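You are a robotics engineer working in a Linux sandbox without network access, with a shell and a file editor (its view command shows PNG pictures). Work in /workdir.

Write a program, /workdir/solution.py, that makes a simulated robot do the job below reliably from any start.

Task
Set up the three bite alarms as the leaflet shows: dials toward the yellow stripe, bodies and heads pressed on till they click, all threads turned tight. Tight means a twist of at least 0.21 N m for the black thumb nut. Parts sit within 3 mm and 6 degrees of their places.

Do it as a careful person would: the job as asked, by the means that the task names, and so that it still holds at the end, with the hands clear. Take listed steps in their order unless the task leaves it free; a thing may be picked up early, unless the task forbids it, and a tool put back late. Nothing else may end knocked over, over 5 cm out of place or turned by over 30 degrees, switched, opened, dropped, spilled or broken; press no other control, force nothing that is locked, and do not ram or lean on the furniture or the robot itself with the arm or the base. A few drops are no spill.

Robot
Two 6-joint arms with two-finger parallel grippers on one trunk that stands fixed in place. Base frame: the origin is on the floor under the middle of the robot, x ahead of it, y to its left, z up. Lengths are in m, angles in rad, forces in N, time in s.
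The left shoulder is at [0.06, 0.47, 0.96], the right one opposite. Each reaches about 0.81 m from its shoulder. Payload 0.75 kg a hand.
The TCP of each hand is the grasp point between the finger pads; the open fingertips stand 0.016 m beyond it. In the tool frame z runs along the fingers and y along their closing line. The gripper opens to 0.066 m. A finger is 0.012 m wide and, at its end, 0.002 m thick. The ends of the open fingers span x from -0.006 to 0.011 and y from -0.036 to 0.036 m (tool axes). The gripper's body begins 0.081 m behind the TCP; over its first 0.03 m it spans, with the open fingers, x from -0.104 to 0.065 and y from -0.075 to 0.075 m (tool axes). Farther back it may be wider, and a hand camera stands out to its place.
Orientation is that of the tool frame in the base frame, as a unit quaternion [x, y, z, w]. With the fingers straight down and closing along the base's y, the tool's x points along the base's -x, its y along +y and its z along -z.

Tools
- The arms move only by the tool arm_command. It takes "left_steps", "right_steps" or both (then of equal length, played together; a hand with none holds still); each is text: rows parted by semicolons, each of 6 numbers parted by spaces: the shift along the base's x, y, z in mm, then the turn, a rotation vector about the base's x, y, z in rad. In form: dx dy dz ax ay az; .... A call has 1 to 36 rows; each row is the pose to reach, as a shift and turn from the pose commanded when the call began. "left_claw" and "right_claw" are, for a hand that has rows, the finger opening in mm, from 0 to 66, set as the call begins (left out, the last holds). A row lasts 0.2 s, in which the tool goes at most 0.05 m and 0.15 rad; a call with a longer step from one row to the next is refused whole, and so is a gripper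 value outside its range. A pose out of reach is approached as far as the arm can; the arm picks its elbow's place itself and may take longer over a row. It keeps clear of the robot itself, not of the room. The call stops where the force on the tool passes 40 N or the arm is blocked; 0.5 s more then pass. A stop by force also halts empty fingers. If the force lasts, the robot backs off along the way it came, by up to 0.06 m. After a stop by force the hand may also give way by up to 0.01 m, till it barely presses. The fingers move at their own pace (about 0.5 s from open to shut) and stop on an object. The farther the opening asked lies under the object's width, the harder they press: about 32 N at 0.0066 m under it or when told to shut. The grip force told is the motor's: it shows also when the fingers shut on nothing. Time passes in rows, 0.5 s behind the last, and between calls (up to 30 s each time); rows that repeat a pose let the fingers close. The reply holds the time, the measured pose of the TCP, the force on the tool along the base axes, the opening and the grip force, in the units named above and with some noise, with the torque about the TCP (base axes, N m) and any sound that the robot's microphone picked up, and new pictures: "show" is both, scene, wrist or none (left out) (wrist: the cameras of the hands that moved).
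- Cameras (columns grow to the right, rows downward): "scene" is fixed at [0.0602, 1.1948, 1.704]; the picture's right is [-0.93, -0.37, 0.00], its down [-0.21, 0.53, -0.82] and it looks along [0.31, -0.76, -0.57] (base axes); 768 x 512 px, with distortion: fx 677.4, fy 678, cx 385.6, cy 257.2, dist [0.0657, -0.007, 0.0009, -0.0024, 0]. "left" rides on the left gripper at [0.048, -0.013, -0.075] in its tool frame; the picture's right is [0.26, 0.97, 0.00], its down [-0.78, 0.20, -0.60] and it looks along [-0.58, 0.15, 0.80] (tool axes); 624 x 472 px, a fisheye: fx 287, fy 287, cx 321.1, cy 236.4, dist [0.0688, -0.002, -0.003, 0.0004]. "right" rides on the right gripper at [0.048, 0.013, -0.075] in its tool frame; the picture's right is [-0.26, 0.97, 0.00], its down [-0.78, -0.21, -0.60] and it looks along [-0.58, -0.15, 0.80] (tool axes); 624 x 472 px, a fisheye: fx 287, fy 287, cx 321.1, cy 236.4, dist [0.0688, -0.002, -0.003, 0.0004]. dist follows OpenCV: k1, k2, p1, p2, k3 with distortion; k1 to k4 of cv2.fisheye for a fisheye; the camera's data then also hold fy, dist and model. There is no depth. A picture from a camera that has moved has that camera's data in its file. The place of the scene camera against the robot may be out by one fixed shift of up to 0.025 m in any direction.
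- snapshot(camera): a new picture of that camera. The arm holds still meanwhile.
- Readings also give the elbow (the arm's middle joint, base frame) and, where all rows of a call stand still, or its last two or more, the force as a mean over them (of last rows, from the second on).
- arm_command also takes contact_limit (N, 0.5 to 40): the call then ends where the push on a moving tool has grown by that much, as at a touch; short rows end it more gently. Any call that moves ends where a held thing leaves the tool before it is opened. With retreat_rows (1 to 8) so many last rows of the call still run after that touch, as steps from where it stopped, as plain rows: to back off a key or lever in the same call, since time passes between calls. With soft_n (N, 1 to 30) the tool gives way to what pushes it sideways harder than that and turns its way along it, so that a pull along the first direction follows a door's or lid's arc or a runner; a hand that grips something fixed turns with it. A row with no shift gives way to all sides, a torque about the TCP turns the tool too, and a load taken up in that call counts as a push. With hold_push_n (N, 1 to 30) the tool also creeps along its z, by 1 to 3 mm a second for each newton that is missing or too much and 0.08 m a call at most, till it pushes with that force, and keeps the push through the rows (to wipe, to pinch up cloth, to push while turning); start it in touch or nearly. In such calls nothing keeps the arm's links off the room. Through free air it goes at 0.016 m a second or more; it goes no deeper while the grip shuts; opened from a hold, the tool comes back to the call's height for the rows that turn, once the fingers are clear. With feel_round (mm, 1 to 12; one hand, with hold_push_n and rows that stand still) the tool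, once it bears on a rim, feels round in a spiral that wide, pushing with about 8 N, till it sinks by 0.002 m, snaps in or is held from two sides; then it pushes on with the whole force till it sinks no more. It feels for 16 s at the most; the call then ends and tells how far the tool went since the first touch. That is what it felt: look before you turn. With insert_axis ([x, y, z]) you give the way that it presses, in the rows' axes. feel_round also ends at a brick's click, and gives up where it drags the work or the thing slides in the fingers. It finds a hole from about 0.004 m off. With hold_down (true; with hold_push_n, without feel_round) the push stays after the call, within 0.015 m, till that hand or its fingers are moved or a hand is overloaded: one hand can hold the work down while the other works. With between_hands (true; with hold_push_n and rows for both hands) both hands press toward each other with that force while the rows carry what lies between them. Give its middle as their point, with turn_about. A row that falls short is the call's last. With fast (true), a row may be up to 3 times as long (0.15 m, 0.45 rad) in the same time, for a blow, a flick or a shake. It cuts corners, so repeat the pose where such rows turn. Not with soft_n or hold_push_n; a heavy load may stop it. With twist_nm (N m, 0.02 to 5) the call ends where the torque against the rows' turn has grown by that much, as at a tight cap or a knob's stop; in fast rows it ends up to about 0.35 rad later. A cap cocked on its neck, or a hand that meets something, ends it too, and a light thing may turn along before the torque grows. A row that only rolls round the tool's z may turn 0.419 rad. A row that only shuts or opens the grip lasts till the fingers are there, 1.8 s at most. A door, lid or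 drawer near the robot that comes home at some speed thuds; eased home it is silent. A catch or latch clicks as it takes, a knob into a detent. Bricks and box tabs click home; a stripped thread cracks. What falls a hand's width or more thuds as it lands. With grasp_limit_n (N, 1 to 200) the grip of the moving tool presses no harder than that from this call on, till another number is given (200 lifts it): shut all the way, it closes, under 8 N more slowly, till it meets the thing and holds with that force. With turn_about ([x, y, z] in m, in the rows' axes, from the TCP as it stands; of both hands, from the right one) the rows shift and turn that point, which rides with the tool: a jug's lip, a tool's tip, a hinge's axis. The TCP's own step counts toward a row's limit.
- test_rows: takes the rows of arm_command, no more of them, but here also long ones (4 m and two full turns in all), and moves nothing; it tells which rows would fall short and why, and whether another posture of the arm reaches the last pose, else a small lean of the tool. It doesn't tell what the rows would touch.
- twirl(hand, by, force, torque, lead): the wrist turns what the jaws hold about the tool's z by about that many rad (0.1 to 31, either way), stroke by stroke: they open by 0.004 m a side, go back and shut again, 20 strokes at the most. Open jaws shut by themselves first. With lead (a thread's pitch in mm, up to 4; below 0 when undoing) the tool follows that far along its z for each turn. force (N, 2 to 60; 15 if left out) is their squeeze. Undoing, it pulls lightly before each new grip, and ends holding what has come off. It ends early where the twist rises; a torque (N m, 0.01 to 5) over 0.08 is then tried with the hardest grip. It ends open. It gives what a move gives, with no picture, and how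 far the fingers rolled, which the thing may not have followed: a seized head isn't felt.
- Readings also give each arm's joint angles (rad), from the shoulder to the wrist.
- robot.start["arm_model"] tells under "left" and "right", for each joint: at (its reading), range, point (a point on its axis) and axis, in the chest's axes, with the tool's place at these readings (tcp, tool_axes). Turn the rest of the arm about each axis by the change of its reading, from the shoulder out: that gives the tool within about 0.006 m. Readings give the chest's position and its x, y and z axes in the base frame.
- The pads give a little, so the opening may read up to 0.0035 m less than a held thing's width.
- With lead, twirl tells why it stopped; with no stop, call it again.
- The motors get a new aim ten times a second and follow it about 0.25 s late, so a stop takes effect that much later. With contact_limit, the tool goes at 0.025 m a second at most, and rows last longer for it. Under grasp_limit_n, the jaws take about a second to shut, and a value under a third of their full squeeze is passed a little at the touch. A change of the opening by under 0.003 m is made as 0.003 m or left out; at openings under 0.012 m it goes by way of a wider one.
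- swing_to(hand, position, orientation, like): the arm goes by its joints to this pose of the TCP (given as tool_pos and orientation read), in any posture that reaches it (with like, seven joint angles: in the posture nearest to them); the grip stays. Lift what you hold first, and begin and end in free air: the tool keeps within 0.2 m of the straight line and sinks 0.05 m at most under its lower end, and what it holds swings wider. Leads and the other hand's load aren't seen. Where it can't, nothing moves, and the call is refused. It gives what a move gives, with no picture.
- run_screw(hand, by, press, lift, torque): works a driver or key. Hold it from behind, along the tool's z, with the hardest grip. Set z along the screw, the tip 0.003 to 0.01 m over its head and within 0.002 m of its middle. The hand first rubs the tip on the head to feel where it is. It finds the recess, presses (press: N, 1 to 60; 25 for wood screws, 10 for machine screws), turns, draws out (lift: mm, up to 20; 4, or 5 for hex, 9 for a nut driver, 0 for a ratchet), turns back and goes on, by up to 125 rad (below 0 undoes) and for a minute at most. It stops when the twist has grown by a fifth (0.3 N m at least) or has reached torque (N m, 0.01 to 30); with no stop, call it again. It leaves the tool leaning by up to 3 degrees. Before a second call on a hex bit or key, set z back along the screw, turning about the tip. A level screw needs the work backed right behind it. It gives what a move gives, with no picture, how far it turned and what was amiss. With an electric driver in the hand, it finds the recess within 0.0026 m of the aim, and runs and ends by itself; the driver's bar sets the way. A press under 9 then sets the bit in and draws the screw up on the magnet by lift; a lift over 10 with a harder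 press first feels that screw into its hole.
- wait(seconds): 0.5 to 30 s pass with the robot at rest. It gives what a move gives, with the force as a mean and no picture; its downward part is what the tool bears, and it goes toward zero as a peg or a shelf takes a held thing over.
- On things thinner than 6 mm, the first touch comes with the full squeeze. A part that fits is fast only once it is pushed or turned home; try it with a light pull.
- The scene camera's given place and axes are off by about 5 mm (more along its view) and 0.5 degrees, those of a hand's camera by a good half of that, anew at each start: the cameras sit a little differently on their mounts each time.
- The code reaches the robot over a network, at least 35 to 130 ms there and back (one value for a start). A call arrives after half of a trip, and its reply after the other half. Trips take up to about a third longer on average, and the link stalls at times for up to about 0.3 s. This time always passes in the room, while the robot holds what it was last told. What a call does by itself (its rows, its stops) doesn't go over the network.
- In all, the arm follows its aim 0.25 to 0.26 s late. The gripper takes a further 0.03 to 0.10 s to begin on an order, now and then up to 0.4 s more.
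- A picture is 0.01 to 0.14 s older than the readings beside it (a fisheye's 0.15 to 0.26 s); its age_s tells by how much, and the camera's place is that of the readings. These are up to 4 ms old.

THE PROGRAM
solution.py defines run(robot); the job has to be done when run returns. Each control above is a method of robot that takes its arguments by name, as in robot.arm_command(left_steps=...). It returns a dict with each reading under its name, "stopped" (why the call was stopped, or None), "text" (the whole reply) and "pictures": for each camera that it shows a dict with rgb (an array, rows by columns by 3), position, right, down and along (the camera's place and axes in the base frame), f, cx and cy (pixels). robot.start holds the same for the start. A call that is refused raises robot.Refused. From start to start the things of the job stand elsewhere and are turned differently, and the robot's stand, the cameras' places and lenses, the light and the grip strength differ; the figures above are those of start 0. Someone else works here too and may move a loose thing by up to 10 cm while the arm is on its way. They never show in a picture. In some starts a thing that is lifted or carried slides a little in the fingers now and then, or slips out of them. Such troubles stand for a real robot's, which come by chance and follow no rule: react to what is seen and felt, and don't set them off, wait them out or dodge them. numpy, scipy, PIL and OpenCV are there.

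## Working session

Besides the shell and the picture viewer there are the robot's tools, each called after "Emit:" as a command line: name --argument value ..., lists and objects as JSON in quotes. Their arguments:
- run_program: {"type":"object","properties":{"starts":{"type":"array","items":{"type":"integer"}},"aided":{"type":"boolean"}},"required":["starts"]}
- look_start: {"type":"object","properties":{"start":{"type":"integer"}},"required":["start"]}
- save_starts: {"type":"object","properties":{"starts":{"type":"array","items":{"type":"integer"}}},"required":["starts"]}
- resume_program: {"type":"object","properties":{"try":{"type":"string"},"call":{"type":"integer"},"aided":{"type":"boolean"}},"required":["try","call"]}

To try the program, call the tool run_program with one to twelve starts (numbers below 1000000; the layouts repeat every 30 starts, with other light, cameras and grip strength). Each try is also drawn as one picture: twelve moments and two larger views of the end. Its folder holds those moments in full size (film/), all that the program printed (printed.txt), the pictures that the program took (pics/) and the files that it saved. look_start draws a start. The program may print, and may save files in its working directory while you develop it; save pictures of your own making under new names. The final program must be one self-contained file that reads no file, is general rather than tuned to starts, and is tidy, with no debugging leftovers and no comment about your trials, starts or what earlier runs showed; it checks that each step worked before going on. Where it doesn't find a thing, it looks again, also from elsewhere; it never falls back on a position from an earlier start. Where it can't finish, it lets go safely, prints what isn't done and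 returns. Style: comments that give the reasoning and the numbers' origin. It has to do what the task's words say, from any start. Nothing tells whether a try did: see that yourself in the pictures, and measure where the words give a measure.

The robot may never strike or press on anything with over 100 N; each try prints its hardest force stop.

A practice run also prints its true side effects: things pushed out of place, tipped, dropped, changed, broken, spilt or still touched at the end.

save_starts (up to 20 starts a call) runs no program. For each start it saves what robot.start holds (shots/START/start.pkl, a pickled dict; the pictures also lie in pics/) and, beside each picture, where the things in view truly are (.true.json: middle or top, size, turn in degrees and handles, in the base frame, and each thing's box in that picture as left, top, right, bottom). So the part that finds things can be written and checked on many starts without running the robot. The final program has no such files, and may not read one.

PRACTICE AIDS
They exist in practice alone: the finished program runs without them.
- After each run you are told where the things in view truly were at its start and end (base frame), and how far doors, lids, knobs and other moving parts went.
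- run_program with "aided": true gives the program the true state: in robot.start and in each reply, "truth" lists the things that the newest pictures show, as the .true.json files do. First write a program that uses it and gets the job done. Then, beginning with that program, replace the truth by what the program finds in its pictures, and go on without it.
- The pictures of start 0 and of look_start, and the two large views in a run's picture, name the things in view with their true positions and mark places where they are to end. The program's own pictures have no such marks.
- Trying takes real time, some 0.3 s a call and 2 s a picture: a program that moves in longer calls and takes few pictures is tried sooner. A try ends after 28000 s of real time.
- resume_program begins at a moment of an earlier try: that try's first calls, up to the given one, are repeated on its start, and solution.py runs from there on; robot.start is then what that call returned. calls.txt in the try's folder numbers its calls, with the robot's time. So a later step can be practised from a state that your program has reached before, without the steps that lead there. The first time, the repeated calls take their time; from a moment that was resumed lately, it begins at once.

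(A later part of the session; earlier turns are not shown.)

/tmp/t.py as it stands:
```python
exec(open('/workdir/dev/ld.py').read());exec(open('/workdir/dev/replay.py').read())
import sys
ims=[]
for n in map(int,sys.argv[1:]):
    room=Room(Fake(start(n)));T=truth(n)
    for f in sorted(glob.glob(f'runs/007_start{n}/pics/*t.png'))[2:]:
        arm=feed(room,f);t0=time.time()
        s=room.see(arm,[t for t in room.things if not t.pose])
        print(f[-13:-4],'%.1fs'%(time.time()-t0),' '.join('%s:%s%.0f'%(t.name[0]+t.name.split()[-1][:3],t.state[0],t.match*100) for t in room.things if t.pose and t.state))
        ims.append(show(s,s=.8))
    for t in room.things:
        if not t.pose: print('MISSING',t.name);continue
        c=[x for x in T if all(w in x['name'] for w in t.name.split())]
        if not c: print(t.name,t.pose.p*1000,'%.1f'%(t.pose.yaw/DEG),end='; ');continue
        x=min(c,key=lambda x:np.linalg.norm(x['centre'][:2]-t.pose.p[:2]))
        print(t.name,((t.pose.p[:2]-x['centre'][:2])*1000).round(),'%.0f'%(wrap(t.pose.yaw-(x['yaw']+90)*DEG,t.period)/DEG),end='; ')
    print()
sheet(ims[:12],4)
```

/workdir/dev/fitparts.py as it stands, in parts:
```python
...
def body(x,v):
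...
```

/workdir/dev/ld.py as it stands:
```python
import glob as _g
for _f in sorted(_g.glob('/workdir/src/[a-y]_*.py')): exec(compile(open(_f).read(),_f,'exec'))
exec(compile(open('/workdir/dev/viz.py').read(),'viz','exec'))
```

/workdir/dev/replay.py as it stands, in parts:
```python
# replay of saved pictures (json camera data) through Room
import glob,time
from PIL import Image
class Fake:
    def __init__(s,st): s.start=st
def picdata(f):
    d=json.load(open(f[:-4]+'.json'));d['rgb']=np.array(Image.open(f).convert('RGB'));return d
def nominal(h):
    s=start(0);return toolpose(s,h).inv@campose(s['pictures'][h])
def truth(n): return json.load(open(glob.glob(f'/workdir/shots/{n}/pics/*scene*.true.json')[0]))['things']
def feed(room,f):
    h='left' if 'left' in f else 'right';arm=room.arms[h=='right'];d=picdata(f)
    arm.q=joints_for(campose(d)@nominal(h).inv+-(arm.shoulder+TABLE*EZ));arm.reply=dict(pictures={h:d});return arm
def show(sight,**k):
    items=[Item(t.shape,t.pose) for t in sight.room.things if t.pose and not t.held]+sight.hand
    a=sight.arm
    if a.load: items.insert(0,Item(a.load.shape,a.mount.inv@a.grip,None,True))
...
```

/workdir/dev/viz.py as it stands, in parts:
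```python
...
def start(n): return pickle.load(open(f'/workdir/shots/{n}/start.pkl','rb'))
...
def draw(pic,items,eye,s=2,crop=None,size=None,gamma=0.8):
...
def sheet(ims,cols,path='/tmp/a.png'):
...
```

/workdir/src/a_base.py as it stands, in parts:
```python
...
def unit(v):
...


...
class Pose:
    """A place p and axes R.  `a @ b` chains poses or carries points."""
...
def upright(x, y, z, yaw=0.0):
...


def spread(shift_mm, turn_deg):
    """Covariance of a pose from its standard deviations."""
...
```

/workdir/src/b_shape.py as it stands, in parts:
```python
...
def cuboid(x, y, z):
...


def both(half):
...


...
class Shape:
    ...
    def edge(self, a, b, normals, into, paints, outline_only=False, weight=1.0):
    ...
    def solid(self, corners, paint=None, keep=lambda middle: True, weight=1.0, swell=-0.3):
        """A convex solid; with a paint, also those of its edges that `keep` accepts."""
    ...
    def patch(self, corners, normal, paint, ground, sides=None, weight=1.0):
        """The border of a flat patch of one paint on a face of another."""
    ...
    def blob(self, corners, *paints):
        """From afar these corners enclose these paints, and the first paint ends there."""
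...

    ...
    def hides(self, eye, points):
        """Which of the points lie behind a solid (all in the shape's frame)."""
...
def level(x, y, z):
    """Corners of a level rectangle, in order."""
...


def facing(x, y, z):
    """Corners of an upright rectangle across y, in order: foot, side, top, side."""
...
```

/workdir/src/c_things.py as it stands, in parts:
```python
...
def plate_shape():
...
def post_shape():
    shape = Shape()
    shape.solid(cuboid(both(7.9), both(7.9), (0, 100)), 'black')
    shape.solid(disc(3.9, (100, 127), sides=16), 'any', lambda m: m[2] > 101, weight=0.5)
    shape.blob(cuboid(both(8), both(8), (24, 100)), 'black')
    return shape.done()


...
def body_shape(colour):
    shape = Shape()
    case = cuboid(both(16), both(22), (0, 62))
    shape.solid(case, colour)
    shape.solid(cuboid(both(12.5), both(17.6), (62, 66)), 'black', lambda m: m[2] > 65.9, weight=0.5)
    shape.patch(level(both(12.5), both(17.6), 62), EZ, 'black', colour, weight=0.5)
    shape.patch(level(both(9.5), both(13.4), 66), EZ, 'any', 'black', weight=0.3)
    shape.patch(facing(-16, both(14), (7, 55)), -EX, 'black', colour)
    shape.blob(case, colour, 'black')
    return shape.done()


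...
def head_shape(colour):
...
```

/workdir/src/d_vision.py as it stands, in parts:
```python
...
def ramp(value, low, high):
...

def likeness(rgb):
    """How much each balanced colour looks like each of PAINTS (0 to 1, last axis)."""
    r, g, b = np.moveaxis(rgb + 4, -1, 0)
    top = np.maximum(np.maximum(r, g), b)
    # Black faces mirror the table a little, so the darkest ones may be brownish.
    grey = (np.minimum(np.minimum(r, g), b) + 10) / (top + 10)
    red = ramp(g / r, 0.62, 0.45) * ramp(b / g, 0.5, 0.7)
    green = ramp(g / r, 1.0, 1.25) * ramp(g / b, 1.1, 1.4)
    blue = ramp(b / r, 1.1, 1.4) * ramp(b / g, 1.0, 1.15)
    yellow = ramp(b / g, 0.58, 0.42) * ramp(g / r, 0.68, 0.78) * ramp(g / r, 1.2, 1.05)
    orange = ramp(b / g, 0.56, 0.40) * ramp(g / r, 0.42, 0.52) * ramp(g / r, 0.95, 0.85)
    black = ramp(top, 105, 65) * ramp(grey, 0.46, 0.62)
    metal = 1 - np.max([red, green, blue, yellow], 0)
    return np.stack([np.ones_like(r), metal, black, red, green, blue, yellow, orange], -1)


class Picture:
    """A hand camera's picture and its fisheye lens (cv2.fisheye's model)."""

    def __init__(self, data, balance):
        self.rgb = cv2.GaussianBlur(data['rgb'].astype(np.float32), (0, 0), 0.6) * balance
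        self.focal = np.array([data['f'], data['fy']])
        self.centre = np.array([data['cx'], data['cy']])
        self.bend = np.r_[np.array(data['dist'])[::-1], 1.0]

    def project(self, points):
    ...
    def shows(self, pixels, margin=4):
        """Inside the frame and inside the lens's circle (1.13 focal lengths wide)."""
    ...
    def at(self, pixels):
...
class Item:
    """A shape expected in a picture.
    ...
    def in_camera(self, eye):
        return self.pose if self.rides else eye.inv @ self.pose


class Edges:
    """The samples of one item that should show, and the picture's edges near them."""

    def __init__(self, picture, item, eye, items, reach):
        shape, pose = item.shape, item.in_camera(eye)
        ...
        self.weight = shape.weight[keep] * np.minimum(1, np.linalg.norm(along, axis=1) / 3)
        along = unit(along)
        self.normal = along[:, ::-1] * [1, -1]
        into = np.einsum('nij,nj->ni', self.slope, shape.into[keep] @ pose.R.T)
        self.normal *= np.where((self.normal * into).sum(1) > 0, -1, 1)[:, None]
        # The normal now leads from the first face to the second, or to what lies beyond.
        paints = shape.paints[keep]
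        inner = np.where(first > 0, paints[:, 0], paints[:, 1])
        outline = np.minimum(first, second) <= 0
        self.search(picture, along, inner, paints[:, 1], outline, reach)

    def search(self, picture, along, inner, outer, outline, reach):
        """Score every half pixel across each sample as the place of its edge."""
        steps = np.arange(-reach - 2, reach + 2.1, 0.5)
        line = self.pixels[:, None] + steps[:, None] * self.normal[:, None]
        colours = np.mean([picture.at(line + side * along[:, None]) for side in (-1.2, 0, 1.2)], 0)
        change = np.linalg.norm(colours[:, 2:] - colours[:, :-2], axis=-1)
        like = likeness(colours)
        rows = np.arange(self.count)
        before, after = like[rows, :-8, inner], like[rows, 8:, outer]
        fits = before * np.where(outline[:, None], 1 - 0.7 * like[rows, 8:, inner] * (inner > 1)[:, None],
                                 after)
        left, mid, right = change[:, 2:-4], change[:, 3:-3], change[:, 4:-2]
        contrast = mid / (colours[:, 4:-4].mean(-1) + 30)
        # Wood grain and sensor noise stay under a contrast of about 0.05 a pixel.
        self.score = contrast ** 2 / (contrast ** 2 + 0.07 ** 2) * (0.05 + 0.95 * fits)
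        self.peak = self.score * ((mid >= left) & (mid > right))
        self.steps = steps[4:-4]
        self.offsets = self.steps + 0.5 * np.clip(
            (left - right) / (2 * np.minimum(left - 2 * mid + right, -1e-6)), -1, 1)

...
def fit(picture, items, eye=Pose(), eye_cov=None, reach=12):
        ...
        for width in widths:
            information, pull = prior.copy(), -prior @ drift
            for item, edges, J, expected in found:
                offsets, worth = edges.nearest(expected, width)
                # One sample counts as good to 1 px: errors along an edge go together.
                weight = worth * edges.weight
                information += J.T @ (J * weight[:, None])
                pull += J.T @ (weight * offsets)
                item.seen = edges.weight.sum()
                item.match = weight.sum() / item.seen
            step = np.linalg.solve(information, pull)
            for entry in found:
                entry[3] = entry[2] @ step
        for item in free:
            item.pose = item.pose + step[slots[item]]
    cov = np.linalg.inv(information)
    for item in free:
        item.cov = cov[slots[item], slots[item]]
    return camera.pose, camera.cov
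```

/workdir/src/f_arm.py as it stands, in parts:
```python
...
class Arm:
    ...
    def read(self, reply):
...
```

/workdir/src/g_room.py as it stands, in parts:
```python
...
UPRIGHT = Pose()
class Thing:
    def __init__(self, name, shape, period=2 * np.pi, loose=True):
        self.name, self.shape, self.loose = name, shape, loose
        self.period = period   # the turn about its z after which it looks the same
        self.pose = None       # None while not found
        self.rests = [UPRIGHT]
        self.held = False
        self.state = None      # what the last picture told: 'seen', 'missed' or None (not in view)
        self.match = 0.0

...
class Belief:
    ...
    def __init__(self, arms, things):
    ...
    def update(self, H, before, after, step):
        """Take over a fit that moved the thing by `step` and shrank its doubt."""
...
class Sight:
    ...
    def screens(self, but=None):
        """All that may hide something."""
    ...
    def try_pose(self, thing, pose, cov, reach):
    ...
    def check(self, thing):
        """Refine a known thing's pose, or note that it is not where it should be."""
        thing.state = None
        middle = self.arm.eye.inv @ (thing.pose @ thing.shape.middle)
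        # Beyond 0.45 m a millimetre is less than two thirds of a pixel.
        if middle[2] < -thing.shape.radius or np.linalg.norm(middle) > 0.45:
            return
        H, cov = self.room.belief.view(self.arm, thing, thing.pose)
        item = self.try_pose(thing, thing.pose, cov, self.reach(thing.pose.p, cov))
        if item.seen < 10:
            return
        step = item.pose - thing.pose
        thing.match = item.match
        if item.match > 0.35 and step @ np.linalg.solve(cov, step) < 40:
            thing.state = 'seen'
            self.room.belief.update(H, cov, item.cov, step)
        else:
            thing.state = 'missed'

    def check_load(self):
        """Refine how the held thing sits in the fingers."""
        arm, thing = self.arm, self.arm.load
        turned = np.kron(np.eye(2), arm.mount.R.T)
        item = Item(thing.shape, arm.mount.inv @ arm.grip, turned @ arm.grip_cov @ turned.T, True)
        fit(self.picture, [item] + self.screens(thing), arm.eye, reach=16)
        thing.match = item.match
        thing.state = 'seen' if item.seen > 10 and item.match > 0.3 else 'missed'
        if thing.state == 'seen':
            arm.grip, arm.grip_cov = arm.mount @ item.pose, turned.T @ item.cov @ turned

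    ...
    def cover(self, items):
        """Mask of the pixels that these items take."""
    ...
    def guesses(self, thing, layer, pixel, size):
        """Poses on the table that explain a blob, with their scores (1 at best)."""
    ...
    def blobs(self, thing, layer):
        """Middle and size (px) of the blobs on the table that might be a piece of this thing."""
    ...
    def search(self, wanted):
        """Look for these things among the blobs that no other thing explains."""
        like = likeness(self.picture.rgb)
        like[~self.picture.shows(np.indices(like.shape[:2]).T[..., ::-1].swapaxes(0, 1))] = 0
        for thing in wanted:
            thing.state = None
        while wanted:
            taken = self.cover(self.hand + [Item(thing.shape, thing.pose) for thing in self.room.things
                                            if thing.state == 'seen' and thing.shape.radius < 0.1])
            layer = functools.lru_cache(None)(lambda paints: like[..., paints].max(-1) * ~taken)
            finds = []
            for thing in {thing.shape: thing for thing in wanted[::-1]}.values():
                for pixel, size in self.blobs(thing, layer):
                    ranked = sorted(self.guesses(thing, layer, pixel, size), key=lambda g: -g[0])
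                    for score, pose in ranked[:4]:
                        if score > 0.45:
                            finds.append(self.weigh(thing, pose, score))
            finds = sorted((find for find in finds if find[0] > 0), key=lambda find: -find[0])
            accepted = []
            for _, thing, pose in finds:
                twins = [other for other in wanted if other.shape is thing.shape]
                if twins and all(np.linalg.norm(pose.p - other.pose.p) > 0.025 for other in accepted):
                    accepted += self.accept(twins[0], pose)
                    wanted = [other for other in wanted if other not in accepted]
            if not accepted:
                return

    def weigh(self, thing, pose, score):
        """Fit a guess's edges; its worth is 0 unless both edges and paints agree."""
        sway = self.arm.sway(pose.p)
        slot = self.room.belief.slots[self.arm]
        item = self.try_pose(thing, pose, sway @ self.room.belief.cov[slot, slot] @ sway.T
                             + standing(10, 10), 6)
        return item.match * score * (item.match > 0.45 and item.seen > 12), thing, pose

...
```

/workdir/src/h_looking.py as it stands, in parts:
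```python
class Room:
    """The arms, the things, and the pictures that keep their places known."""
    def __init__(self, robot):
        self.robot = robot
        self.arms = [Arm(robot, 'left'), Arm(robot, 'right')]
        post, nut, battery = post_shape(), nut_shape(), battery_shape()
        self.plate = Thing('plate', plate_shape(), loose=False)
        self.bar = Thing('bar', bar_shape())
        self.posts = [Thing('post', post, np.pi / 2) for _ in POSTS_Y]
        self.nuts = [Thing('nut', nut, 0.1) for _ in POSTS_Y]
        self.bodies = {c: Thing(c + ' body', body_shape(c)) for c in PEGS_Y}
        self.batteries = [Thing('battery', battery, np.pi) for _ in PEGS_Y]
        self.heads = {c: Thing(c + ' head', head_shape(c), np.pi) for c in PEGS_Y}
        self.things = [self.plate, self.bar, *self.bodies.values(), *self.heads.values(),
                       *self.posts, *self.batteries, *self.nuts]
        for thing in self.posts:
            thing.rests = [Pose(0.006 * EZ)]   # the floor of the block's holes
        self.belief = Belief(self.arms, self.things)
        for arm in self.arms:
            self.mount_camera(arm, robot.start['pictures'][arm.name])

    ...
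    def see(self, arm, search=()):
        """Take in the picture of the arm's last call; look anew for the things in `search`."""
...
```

View /tmp/b.png

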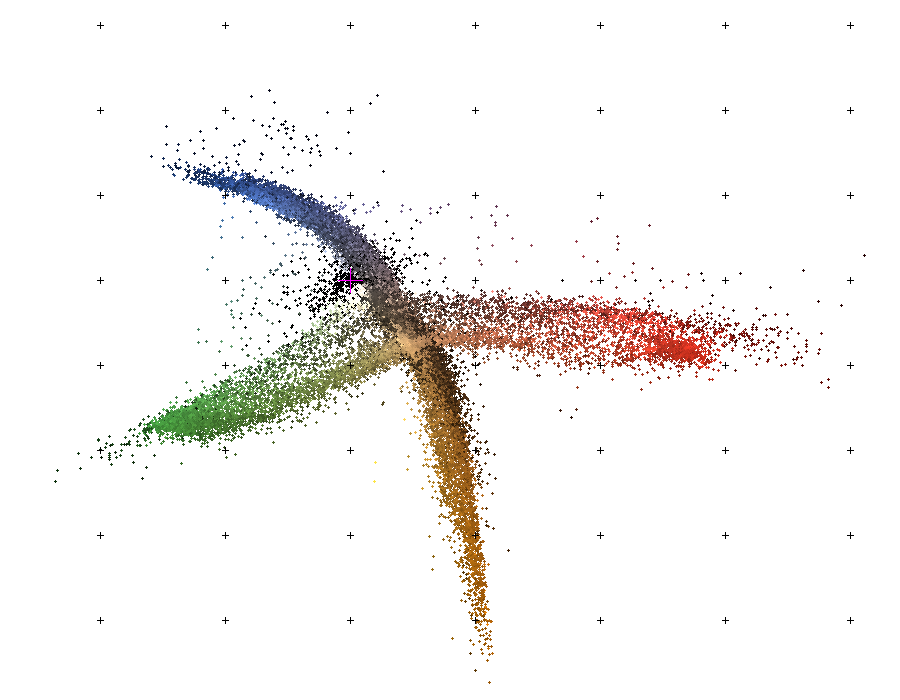

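View /tmp/a.png

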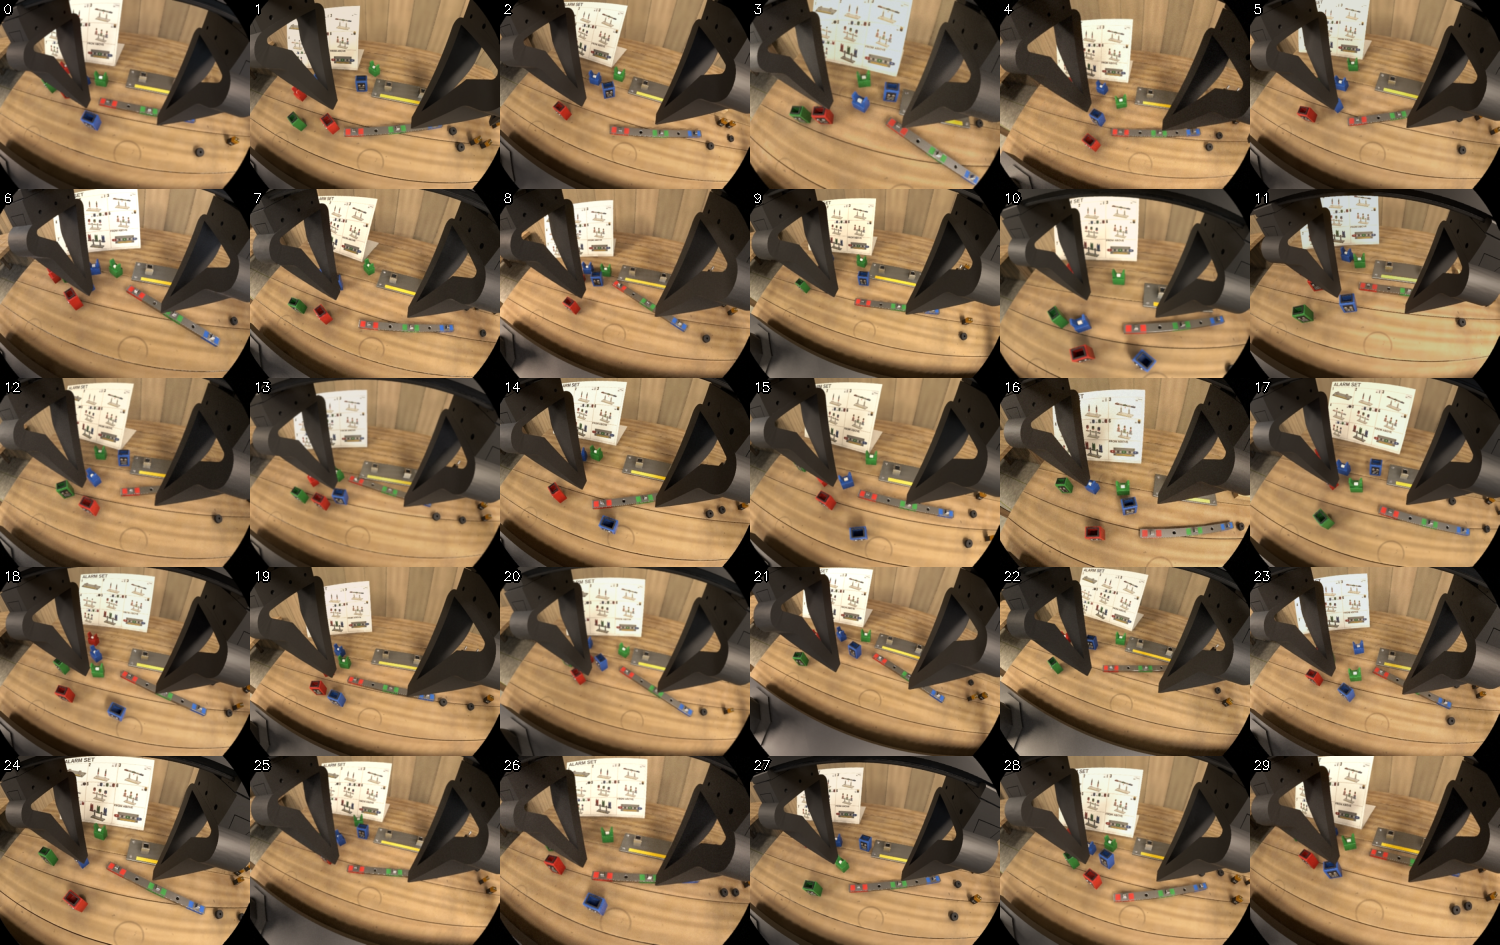

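```bash
cd /workdir; python - <<'E'
s=open('/workdir/src/d_vision.py').read()
a=s.index('def likeness');b=s.index('class Picture')
s=s[:a]+'''def likeness(rgb):
    """How much each balanced colour looks like each of PAINTS (0 to 1, last axis).

    With u = log(r/g) and v = log(b/g), wood lies near (0.2, -0.4), red (1.3, -0.4), green
    (-0.6, -0.8), blue (-0.4, 0.5), orange (0.45, -1.4) and yellow (0.1, -1.0).
    """
    r, g, b = np.moveaxis(rgb + 4, -1, 0)
    u, v = np.log(r / g), np.log(b / g)
    red = ramp(u, 0.48, 0.75) * ramp(v, -0.95, -0.7)
    green = ramp(u, 0.05, -0.2) * ramp(v, -0.1, -0.3)
    blue = ramp(v - u, 0.0, 0.3) * ramp(v, -0.05, 0.15)
    yellow = ramp(v, -0.5, -0.75) * ramp(u, -0.2, -0.05) * ramp(u, 0.36, 0.26)
    orange = ramp(v, -0.6, -0.85) * ramp(u, 0.12, 0.25) * ramp(u, 0.85, 0.7)
    # Black faces mirror the table a little, so the darkest ones may be brownish.
    top = np.maximum(np.maximum(r, g), b)
    grey = (np.minimum(np.minimum(r, g), b) + 10) / (top + 10)
    black = ramp(top, 105, 65) * ramp(grey, 0.46, 0.62)
    metal = 1 - np.max([red, green, blue, yellow], 0)
    return np.stack([np.ones_like(r), metal, black, red, green, blue, yellow, orange], -1)


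'''+s[b:]
s=s.replace('''        return self.pose if self.rides else eye.inv @ self.pose
''','''        return self.pose if self.rides else eye.inv @ self.pose

    @property
    def evidence(self):
        """For comparing guesses: edges that show speak for one, edges that do not against it."""
        return self.seen * (self.match - 0.3)
''')
open('/workdir/src/d_vision.py','w').write(s)
s=open('/workdir/src/c_things.py').read()
s=s.replace('''    shape.solid(cuboid(both(7.9), both(7.9), (0, 100)), 'black')
''','''    # The lowest 24 mm count less, as the block hides them at first.
    shape.solid(cuboid(both(7.9), both(7.9), (0, 24)), 'black', lambda m: m[2] < 23.9, weight=0.35)
    shape.solid(cuboid(both(7.9), both(7.9), (24, 100)), 'black', lambda m: m[2] > 24.1)
''')
open('/workdir/src/c_things.py','w').write(s)
s=open('/workdir/src/g_room.py').read()
s=s.replace('''        self.rests = [UPRIGHT]
''','''        self.rests = [UPRIGHT]
        self.two_faced = 'body' in name   # front and back have the same outline
''')
s=s.replace('''            self.room.belief.update(H, cov, item.cov, step)
''','''            self.room.belief.update(H, cov, item.cov, step)
            if thing.two_faced:
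                back = self.try_pose(thing, thing.pose @ upright(0, 0, 0, np.pi), spread(0.3, 0.3), 4)
                if back.evidence > item.evidence + 3:
                    thing.pose, thing.match = Pose(thing.pose.p, back.pose.R), back.match
''')
s=s.replace("if score > 0.45:","if score > 0.55:")
s=s.replace("return item.match * score * (item.match > 0.45 and item.seen > 12), thing, pose","return item.evidence * score * (item.match > 0.42 and item.seen > 12), thing, pose")
open('/workdir/src/g_room.py','w').write(s)
E
sed -i 's/for t in room.things if not t.pose\])/for t in room.things if not t.pose or t.state=="missed"])/' /tmp/t.py; cp /tmp/t.py dev/t_survey.py
python /tmp/t.py 3 5 8 13 14 20
```

```text
/002_left 6.5s ppla:s70 bbar:s46 bhea:s52 nnut:s66
/003_left 1.8s ppla:s79 bbar:s60 gbod:s48 bbod:s43 ghea:s57 bhea:s55
/005_left 1.0s gbod:s52 bbod:s54 rhea:s47 bhea:s59
/006_left 0.4s ppla:s62 bbar:s72 gbod:s46 bbod:s45 rhea:s45 ghea:s46 bhea:s46
009_right 0.6s bbat:s47 bbat:s46 nnut:s70 nnut:s75
010_right 0.4s ppos:s72 ppos:s44 bbat:s50 bbat:s68 nnut:s65 nnut:s57
011_right 0.2s ppla:s88 bbar:s80 ppos:s45 ppos:s51 bbat:s46 bbat:s44 nnut:s78 nnut:s81
plate [591.28  43.95   0.08] -0.3; bar [ 0. -5.] -0; MISSING red body
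green body [ 2. -1.] 180; blue body [ 2. -6.] 179; red head [ 4. -2.] -0; green head [ 5. -5.] -2; blue head [ 2. -5.] -1; post [ 1. -9.] -1; post [ 1. -8.] -1; battery [ 1. -9.] -0; battery [-0. -8.] 0; MISSING battery
nut [ 0. -7.] -1; nut [-0. -8.] -2; 
/002_left 5.1s ppla:s55 bbar:s60 rbod:s45 bbod:s47 bhea:s66 nnut:s69
/003_left 0.9s ppla:s64 bbar:s78 rbod:s53 gbod:s59 bbod:s58 rhea:s62 ghea:s66 bhea:s61
/005_left 0.2s gbod:s47 bbod:s59 rhea:s58 bhea:s70
/006_left 0.2s ppla:s43 gbod:s54 rhea:s59 ghea:s61 bhea:s58
009_right 0.3s nnut:s60
010_right 0.5s ppos:s44 bbat:s41
011_right 0.7s ppla:s68 bbar:m59 ppos:m35 bbat:m32 bbat:s44 nnut:s70
plate [598.44  70.22  -0.15] -0.1; bar [ 6. -2.] -0; red body [7. 1.] 180; green body [8. 0.] 0; blue body [ 8. -1.] 0; red head [9. 2.] -1; green head [11. -1.] -0; blue head [ 9. -1.] 0; post [ 8. -5.] -0; MISSING post
battery [ 5. -6.] 0; battery [ 6. -4.] -3; MISSING battery
nut [ 7. -2.] -2; MISSING nut

/002_left 7.2s ppla:s80 bbar:s59 rbod:s47 bbod:s60 rhea:s72 bbat:s46
/003_left 1.3s ppla:s87 bbar:s65 rbod:s49 gbod:s51 bbod:s60 rhea:s67 ghea:s70 bhea:s64
/005_left 0.2s gbod:s45 bbod:s49 rhea:s64 ghea:s63 bhea:s66
/006_left 0.2s ppla:s69 bbar:s70 gbod:s62 bbod:s79 rhea:s60 ghea:s59 bhea:s56
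009_right 0.4s bbat:m29 bbat:s48 nnut:s77
010_right 0.3s bbat:s47 bbat:s42 nnut:s76
011_right 0.4s ppla:s86 bbar:s78 bbat:s36 bbat:s36 nnut:s74
plate [592.7   50.45   0.04] -0.1; bar [2. 0.] -0; red body [1. 2.] 0; green body [2. 4.] 180; blue body [3. 2.] -180; red head [3. 3.] -1; green head [3. 1.] 0; blue head [4. 2.] -1; MISSING post
MISSING post
battery [ 3. -1.] -0; battery [ 2. -2.] -1; MISSING battery
nut [ 2. -0.] -0; MISSING nut

/002_left 4.8s ppla:s72 bbar:s55 rbod:s50 bbod:s39 ghea:s41 nnut:s48 nnut:s43
/003_left 0.7s ppla:s75 bbar:s57 rbod:s51 gbod:s55 bbod:s39 rhea:s48 ghea:s52 bhea:s64
/005_left 0.2s rbod:s58 gbod:s56 bbod:s39 rhea:s46 ghea:s53 bhea:s51
/006_left 0.2s ppla:s65 bbar:s61 rhea:s43 ghea:s54 bhea:s54
009_right 0.3s nnut:s51 nnut:s49
010_right 0.4s ppos:s49
011_right 0.6s ppla:s84 bbar:s58 ppos:s40 ppos:s46 bbat:s52 bbat:s48 nnut:s46 nnut:s38
plate [593.81 106.36  -0.04] 0.3; bar [4. 7.] 1; red body [1. 6.] -179; green body [-0.  8.] 0; blue body [1. 6.] -179; red head [2. 8.] 1; green head [2. 7.] -1; blue head [1. 9.] -0; post [6. 6.] -0; post [6. 6.] -1; battery [7. 4.] 2; battery [7. 6.] 1; MISSING battery
nut [7. 5.] 1; nut [6. 5.] -1; 
/002_left 8.2s ppla:s85 bbar:s68 rbod:s69 bbod:s51 nnut:s74 nnut:s65
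/003_left 1.1s ppla:s86 bbar:s81 rbod:s66 gbod:s53 rhea:s69 ghea:s65
/005_left 0.2s gbod:s51 rhea:s72 ghea:s93
/006_left 0.3s ppla:s74 gbod:s77 rhea:s53 ghea:s77 bhea:s79
009_right 0.5s ppos:s36 bbat:s61 bbat:s45 bbat:s44 nnut:s68 nnut:s65
010_right 0.2s ppos:s41 ppos:s48 bbat:s49 bbat:s49 bbat:m30
011_right 0.2s ppla:s72 bbar:s66 ppos:s52 ppos:s47 bbat:s40 bbat:s42 bbat:s49 nnut:s76 nnut:s37
plate [594.34  54.28  -0.06] -0.3; bar [4. 4.] -0; red body [3. 6.] -0; green body [5. 7.] 0; blue body [4. 4.] 0; red head [5. 5.] 0; green head [6. 5.] -1; blue head [5. 5.] 0; post [7. 5.] -6; post [4. 5.] -1; battery [6. 3.] -1; battery [5. 3.] -1; battery [6. 4.] -0; nut [5. 4.] 2; nut [5. 4.] -1; 
/002_left 7.2s ppla:s74 bbar:s51 rbod:s54 bbod:s45 nnut:s62 nnut:s53
/003_left 0.8s ppla:s74 bbar:s61 rbod:s48 gbod:s48 bbod:s37 rhea:s52 ghea:s49
/005_left 0.3s rbod:s42 gbod:s53 bbod:s51 rhea:s67 ghea:s62 bhea:s54
/006_left 0.2s ppla:s63 bbar:s71 gbod:s67 bbod:s41 rhea:s37 ghea:s58 bhea:s51
009_right 0.4s bbat:s45 nnut:s69
010_right 0.4s ppos:s63 bbat:s39 nnut:s51
011_right 0.6s ppla:s85 bbar:s79 ppos:m26 bbat:s54 nnut:s69 nnut:m4
plate [596.35  53.66   0.11] -0.2; bar [6. 3.] 0; red body [6. 5.] 1; green body [7. 7.] 180; blue body [7. 4.] -0; red head [7. 5.] -0; green head [7. 3.] 0; blue head [9. 6.] -1; post [6. 3.] 1; MISSING post
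battery [8. 2.] 1; battery [7. 3.] 1; MISSING battery
nut [7. 4.] 3; nut [7. 4.] 0; 
```

```bash
cd /workdir; cat > /tmp/t3.py <<'E'
exec(open('/workdir/dev/ld.py').read());exec(open('/workdir/dev/replay.py').read())
ims=[]
def zoomon(s,t,flip=False,size=330):
    P=t.pose@upright(0,0,0,np.pi*flip)
    return draw(s.picture,[Item(t.shape,P)]+s.screens(t),s.arm.eye,crop=0,size=size)
for n in (8,5):
    room=Room(Fake(start(n)))
    for f in sorted(glob.glob(f'runs/007_start{n}/pics/*t.png'))[2:]:
        arm=feed(room,f);s=room.see(arm,[t for t in room.things if not t.pose])
        if '003' in f[-14:]:
            ims+=[zoomon(s,t,abs(t.pose.yaw)>1.6) for t in room.bodies.values()]
        if '011' in f[-14:] or '010' in f[-14:]:
            ims+=[zoomon(s,t) for t in room.batteries[:1]]
            ims.append(cv2.resize(s.picture.rgb[::-1,::-1][130:460,150:480],(330,330)))
            if '011' in f[-14:]: ims.append(cv2.resize(likeness(s.picture.rgb)[::-1,::-1][130:460,150:480][...,[7,2,2]]*255,(330,330)))
sheet(ims,4)
E
python /tmp/t3.py
```

```text
(no output)
```

View /tmp/a.png

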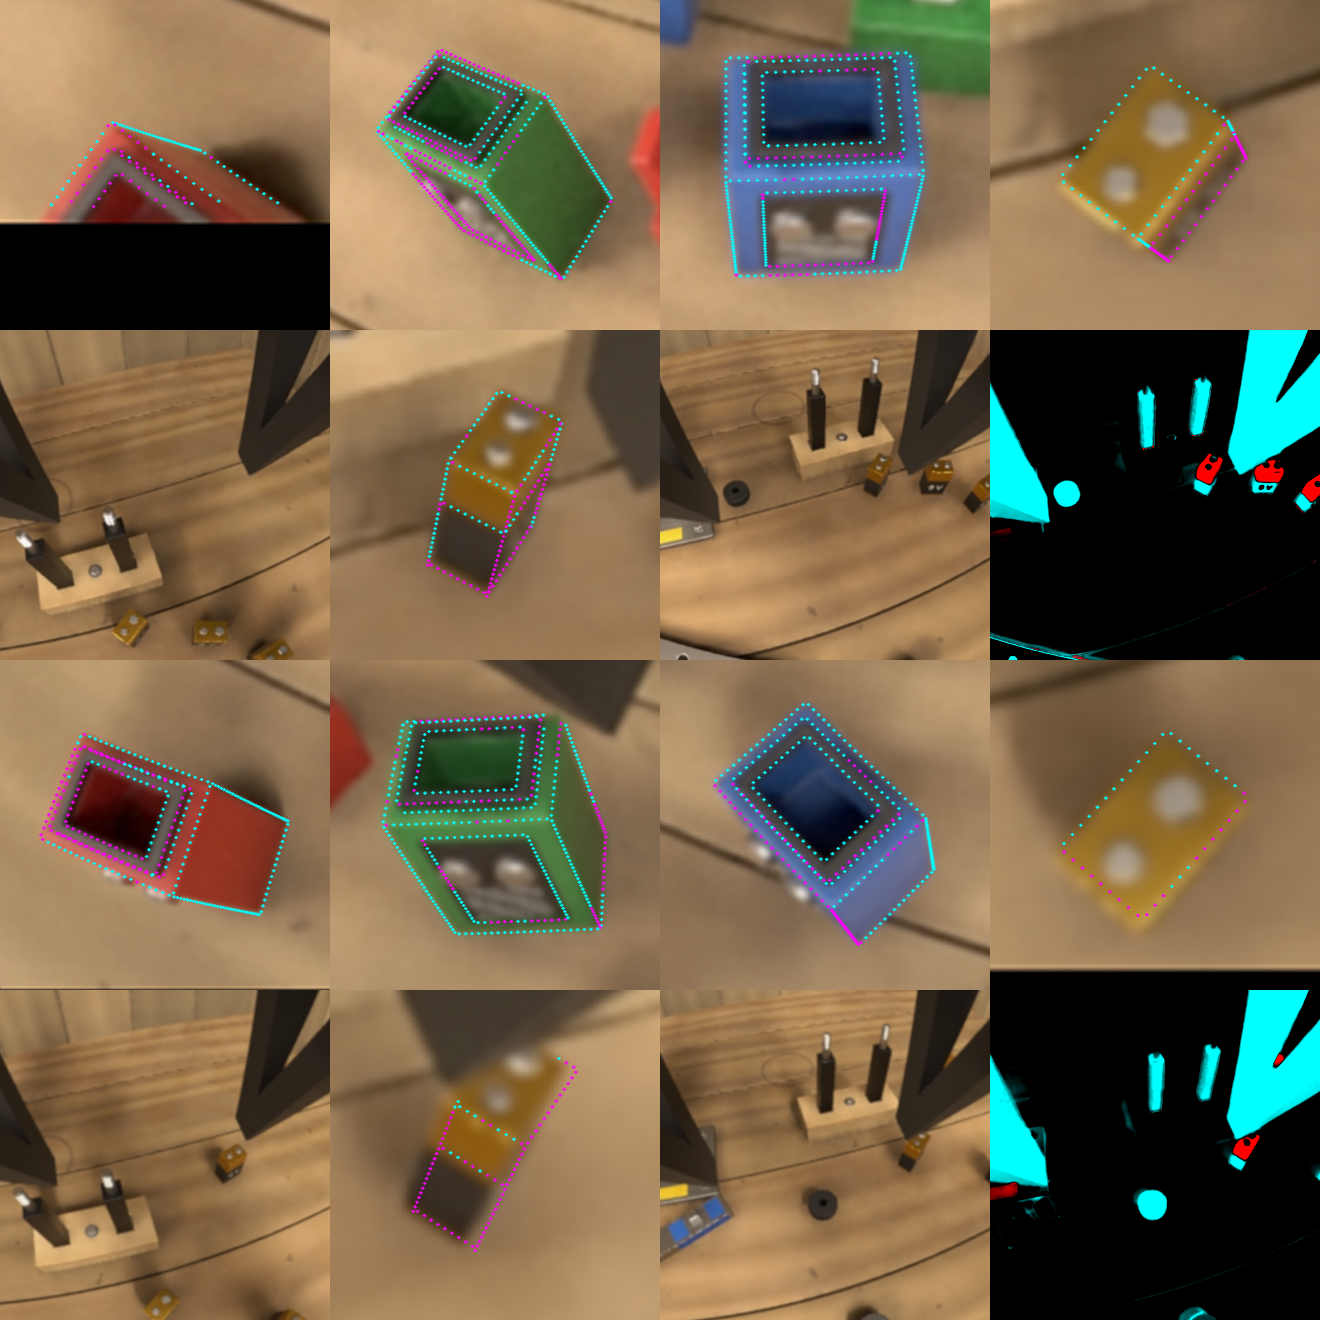

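```bash
cd /workdir; sed -i "s/'metal'/'plain'/g; s/metal = /plain = /; s/(r), metal,/(r), plain,/" src/*.py; python - <<'E'
s=open('/workdir/src/d_vision.py').read()
s=s.replace('''        outline = np.minimum(first, second) <= 0
''','''        outline = np.minimum(first, second) <= 0
        # An edge between two faces of one paint may well not show, nor one of a face seen
        # edge-on.  Where they show they help the fit, but they do not count toward the match.
        self.telling = ((outline | (paints[:, 0] != paints[:, 1]))
                        * np.where(shape.outline_only[keep], 1, ramp(np.maximum(first, second), 0.1, 0.3)))
''')
a=s.index('        steps = np.arange(-reach - 2');b=s.index("        self.offsets = self.steps")
s=s[:a]+'''        steps = np.arange(-reach - 3.5, reach + 3.6, 0.5)
        line = self.pixels[:, None] + steps[:, None] * self.normal[:, None]
        colours = np.mean([picture.at(line + side * along[:, None]) for side in (-1.2, 0, 1.2)], 0)
        change = np.linalg.norm(colours[:, 2:] - colours[:, :-2], axis=-1)
        like = likeness(colours)
        inside, beyond = (like[np.arange(self.count), :, paint] for paint in (inner, outer))
        # Colour blurs more than brightness, so each side is tried both 2 and 3.5 px off the edge.
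        ends = 1 - 0.7 * np.minimum(inside[:, 11:-3], inside[:, 14:]) * (inner > 1)[:, None]
        fits = (np.maximum(inside[:, :-14], inside[:, 3:-11])
                * np.where(outline[:, None], ends, np.maximum(beyond[:, 11:-3], beyond[:, 14:])))
        left, mid, right = change[:, 5:-7], change[:, 6:-6], change[:, 7:-5]
        contrast = mid / (colours[:, 7:-7].mean(-1) + 30)
        # Wood grain and sensor noise stay under a contrast of about 0.05 a pixel.
        score = contrast ** 2 / (contrast ** 2 + 0.06 ** 2) * (0.05 + 0.95 * fits)
        self.peak = score * ((mid >= left) & (mid > right))
        self.steps = steps[7:-7]
'''+s[b:]
s=s.replace('''                item.seen = edges.weight.sum()
                item.match = weight.sum() / item.seen
''','''                item.seen = edges.weight @ edges.telling
                item.match = weight @ edges.telling / (item.seen + 1e-6)
''')
open('/workdir/src/d_vision.py','w').write(s)
s=open('/workdir/src/c_things.py').read()
a=s.index("    shape.solid(cuboid(both(12.5), both(17.6)");b=s.index("    shape.blob(case")
s=s[:a]+'''    shape.solid(cuboid(both(12.5), both(17.6), (62, 66)), 'plain', lambda m: m[2] > 65.9, weight=0.4)
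    shape.patch(level(both(12.5), both(17.6), 62), EZ, 'plain', colour, weight=0.4)
    shape.patch(level(both(9.5), both(13.4), 66), EZ, 'any', 'plain', weight=0.3)
    shape.patch(facing(-16, both(14.8), (7, 55)), -EX, 'plain', colour)
    shape.solid(cuboid((-19, -17), both(12), (37, 46)))   # the two dials
'''+s[b:]
open('/workdir/src/c_things.py','w').write(s)
s=open('/workdir/src/g_room.py').read()
a=s.index("            if thing.two_faced:");b=s.index("        else:\n            thing.state = 'missed'")
s=s[:a]+'''            if thing.colour and thing.period > np.pi and self.dials_behind(thing, thing.pose):
                thing.pose = thing.pose @ upright(0, 0, 0, np.pi)
'''+s[b:]
s=s.replace("        self.two_faced = 'body' in name   # front and back have the same outline\n","")
s=s.replace("def __init__(self, name, shape, period=2 * np.pi, loose=True):\n        self.name, self.shape, self.loose = name, shape, loose","def __init__(self, name, shape, period=2 * np.pi, colour=None):\n        self.name, self.shape, self.colour = name, shape, colour")
s=s.replace('''    def check_load(self):''','''    def dials_behind(self, body, pose):
        """A body's outline is the same from behind; only the dark panel tells its front."""
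        eye = self.arm.eye
        for face in (-1, 1):
            points = pose @ (cuboid([16.5 * face], (-9, 0, 9), (15, 25, 35, 48)) * MM)
            clear = unit(eye.p - points) @ pose.R[:, 0] * face > 0.3
            pixels = self.picture.project(eye.inv @ points)
            clear &= self.picture.shows(pixels)
            for item in self.screens(body):
                into = (eye @ item.in_camera(eye)).inv
                clear &= ~item.shape.hides(into @ eye.p, into @ points)
            if clear.sum() >= 5:
                painted = likeness(self.picture.at(pixels[clear][None]))[..., PAINTS.index(body.colour)]
                return painted.mean() > 0.75 if face < 0 else painted.mean() < 0.25
        return False

    def check_load(self):''')
open('/workdir/src/g_room.py','w').write(s)
s=open('/workdir/src/h_looking.py').read()
s=s.replace("plate_shape(), loose=False)","plate_shape())").replace("body_shape(c))","body_shape(c), colour=c)").replace("head_shape(c), np.pi)","head_shape(c), np.pi, c)")
open('/workdir/src/h_looking.py','w').write(s)
E
cat > /tmp/t4.py <<'E'
exec(open('/workdir/dev/ld.py').read());exec(open('/workdir/dev/replay.py').read())
# scores of the best guess near every true thing, and of guesses elsewhere
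import sys,collections
G=collections.defaultdict(list);F=collections.defaultdict(list)
for n in (3,5,8,13,14,20):
    room=Room(Fake(start(n)));T=truth(n)
    for f in sorted(glob.glob(f'runs/007_start{n}/pics/*t.png'))[2:]:
        arm=feed(room,f);s=room.see(arm,[t for t in room.things if not t.pose])
        like=likeness(s.picture.rgb);like[~s.picture.shows(np.indices(like.shape[:2]).T[..., ::-1].swapaxes(0, 1))] = 0;taken=s.cover(s.hand)
        layer=functools.lru_cache(None)(lambda p: like[...,p].max(-1)*~taken)
        keep=[t.pose for t in room.things]
        for t in room.things: t.pose=None
        for t in {t.shape:t for t in room.things[2:]}.values():
            for px,size in s.blobs(t,layer):
                sc,P=max(s.guesses(t,layer,px,size),key=lambda g:g[0])
                if sc<.4: continue
                it=s.try_pose(t,P,spread((10,10,3),(1,1,10)),6)
                ok=any(np.linalg.norm(x['centre'][:2]-P.p[:2])<.022 for x in T if all(w in x['name'] for w in t.name.split()))
                (G if ok else F)[t.name.split()[-1]].append('%d/%d'%(sc*100,it.match*100))
        for t,p in zip(room.things,keep): t.pose=p
for k in G: print(k,'TRUE',' '.join(sorted(G[k])));print(k,'FALSE',' '.join(sorted(F[k])))
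E
python /tmp/t4.py
```

```text
body TRUE 51/13 52/37 59/27 61/11 66/56 67/14 67/60 69/10 71/78 72/59 72/60 73/39 73/64 73/82 75/59 75/62 75/68 76/17 76/68 76/84 77/31 77/65 78/56 78/57 78/66 78/71 79/65 79/69 80/25 80/56 80/61 80/72 81/53 82/56 82/58 82/64 82/77 82/82 83/66 83/74 83/75 83/85 84/60 84/71 85/58 85/64 85/65 85/67 85/77 85/87 86/56 86/57 86/66 87/62 87/64 87/68 88/53 88/66 88/67 88/87 89/56 89/61 89/68 90/51 90/72 90/79 90/84 91/66 91/67 91/67 91/76 92/53 92/65 92/67 92/67 92/78 93/84 95/57 95/71 95/76 96/51 96/68 97/64 97/75 97/78
body FALSE 40/1 41/19 45/8 45/8 51/14 53/34 55/30 57/19 59/27 60/33 65/9 67/21 68/17 68/22 68/27 68/34 68/34 68/35 69/23 69/36 69/37 70/10 70/22 70/26 70/28 70/40 71/22 71/29 71/30 71/38 71/52 72/17 72/17 72/21 72/31 72/44 73/24 73/26 73/30 73/31 73/31 73/34 73/36 73/39 73/43 73/60 73/61 74/26 74/40 75/17 75/38 76/24 76/28 76/35 76/39 77/26 77/36 77/52 79/32 79/37 79/39 80/17 80/46 81/28 81/34 87/18
head TRUE 51/52 52/19 54/27 57/17 57/33 58/70 64/65 67/25 73/85 73/87 74/76 75/75 75/81 76/48 76/75 76/80 76/80 77/74 77/80 77/84 77/89 78/80 78/80 78/84 79/70 79/79 79/80 79/80 79/82 79/86 80/73 80/80 80/80 80/83 80/83 80/85 80/87 81/61 81/85 82/72 82/73 82/84 83/62 83/69 83/80 83/82 84/74 85/73 86/68 86/75 87/62 88/75 88/77 90/78 90/79 91/67 92/78
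head FALSE 41/6 46/2 47/37 53/37 54/18 54/25 54/32 54/40 54/44 56/32 56/38 56/44 56/59 57/20 57/45 57/65 58/16 58/26 58/30 58/31 58/43 58/67 59/22 59/25 59/29 59/36 59/41 59/45 59/54 60/25 60/25 60/27 60/28 60/33 60/34 60/37 60/41 60/42 60/42 61/20 61/26 61/35 61/38 61/39 61/44 61/48 61/7 62/23 62/33 62/34 62/36 62/41 62/46 62/46 62/48 62/59 63/26 63/35 63/40 63/53 64/35 65/27 65/31 65/34 65/36 66/28 66/28 67/35 67/45 68/35 68/37 69/29 69/44 69/46 69/50 70/33 71/33 71/39 72/33 72/48 72/48 73/56 74/44 75/41 75/43 76/60 79/49 80/43 81/30 81/44 83/69 83/81 85/74
nut TRUE 100/90 48/54 49/51 52/56 56/57 56/61 61/68 62/63 62/64 78/76 78/76 79/80 79/84 82/78 83/85 85/76 85/89 86/83 89/68 91/71 91/86 91/87 91/92 92/91 92/93 93/92 94/88 94/90 95/70 96/81 96/90 98/91 99/94
nut FALSE 40/18 40/21 40/21 40/22 40/29 40/31 40/35 40/43 41/21 41/27 41/29 41/35 41/37 41/45 41/61 42/22 42/25 42/29 42/33 42/34 42/35 42/36 42/55 43/13 43/22 43/26 43/32 43/32 43/33 43/47 44/26 44/28 44/29 44/30 44/30 44/31 45/27 45/29 45/46 45/46 45/59 46/24 46/25 46/28 46/33 47/29 47/34 47/48 48/23 48/28 48/29 48/29 48/32 48/37 48/38 48/39 48/41 49/22 49/30 49/32 49/35 50/30 50/38 50/39 50/47 51/32 51/35 51/36 51/39 51/41 51/43 51/43 52/31 52/36 52/38 53/20 53/28 53/30 53/33 53/45 53/47 54/26 54/26 54/30 54/32 54/32 54/34 54/37 54/44 55/17 55/18 55/24 55/37 55/37 56/29 56/29 56/30 56/34 56/42 57/17 57/32 57/37 57/39 57/45 57/52 58/34 59/18 59/37 59/44 60/34 60/41 60/41 60/45 60/48 61/34 61/37 61/41 61/42 61/45 61/50 62/22 62/49 63/38 63/39 63/41 63/42 63/45 63/49 63/53 65/58 66/38 67/39 67/45 67/48 67/48 68/27 68/31 68/48 68/60 69/26 69/30 69/34 69/46 69/56 71/66 72/51 73/31 73/43 74/58 75/75 76/52 77/62 77/67 82/73
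battery TRUE 43/51 47/41 50/59 54/21 59/48 68/56 69/64 71/63 72/40 74/47 74/58 75/29 76/47 77/50 77/58 77/69 78/38 78/52 79/54 79/68 79/69 79/73 80/45 80/53 80/61 80/63 80/70 81/62 81/65 82/53 82/56 84/48 84/51 84/54 85/50 85/61 85/62 86/56 86/59 87/43 87/52 89/38 89/49 89/67 90/39 90/49 90/50 90/52 90/54 90/64 91/52 91/54 93/61
battery FALSE 44/39 79/44 90/46
post TRUE 40/53 45/48 51/54 54/61 57/64 61/50 64/49 65/54 66/51 66/64 66/67 67/64 72/74 75/66 75/78 76/76 77/65 77/67 80/71 80/73 80/75 82/68 83/69 87/72 88/74 88/76 92/77
post FALSE 40/11 40/12 40/18 40/21 40/22 40/25 40/29 40/31 41/23 41/24 41/32 41/9 42/17 42/18 42/19 42/21 42/23 42/29 42/31 42/9 43/20 43/38 44/21 44/27 44/34 45/22 46/14 46/16 46/17 46/23 47/16 47/21 47/31 47/36 48/6 49/35 50/51 53/30 54/19 54/31 54/37 57/33 58/38 60/17 61/55 63/50 64/44 65/46 66/44 66/51 69/44 69/58 71/40 74/53 75/53 75/58
```

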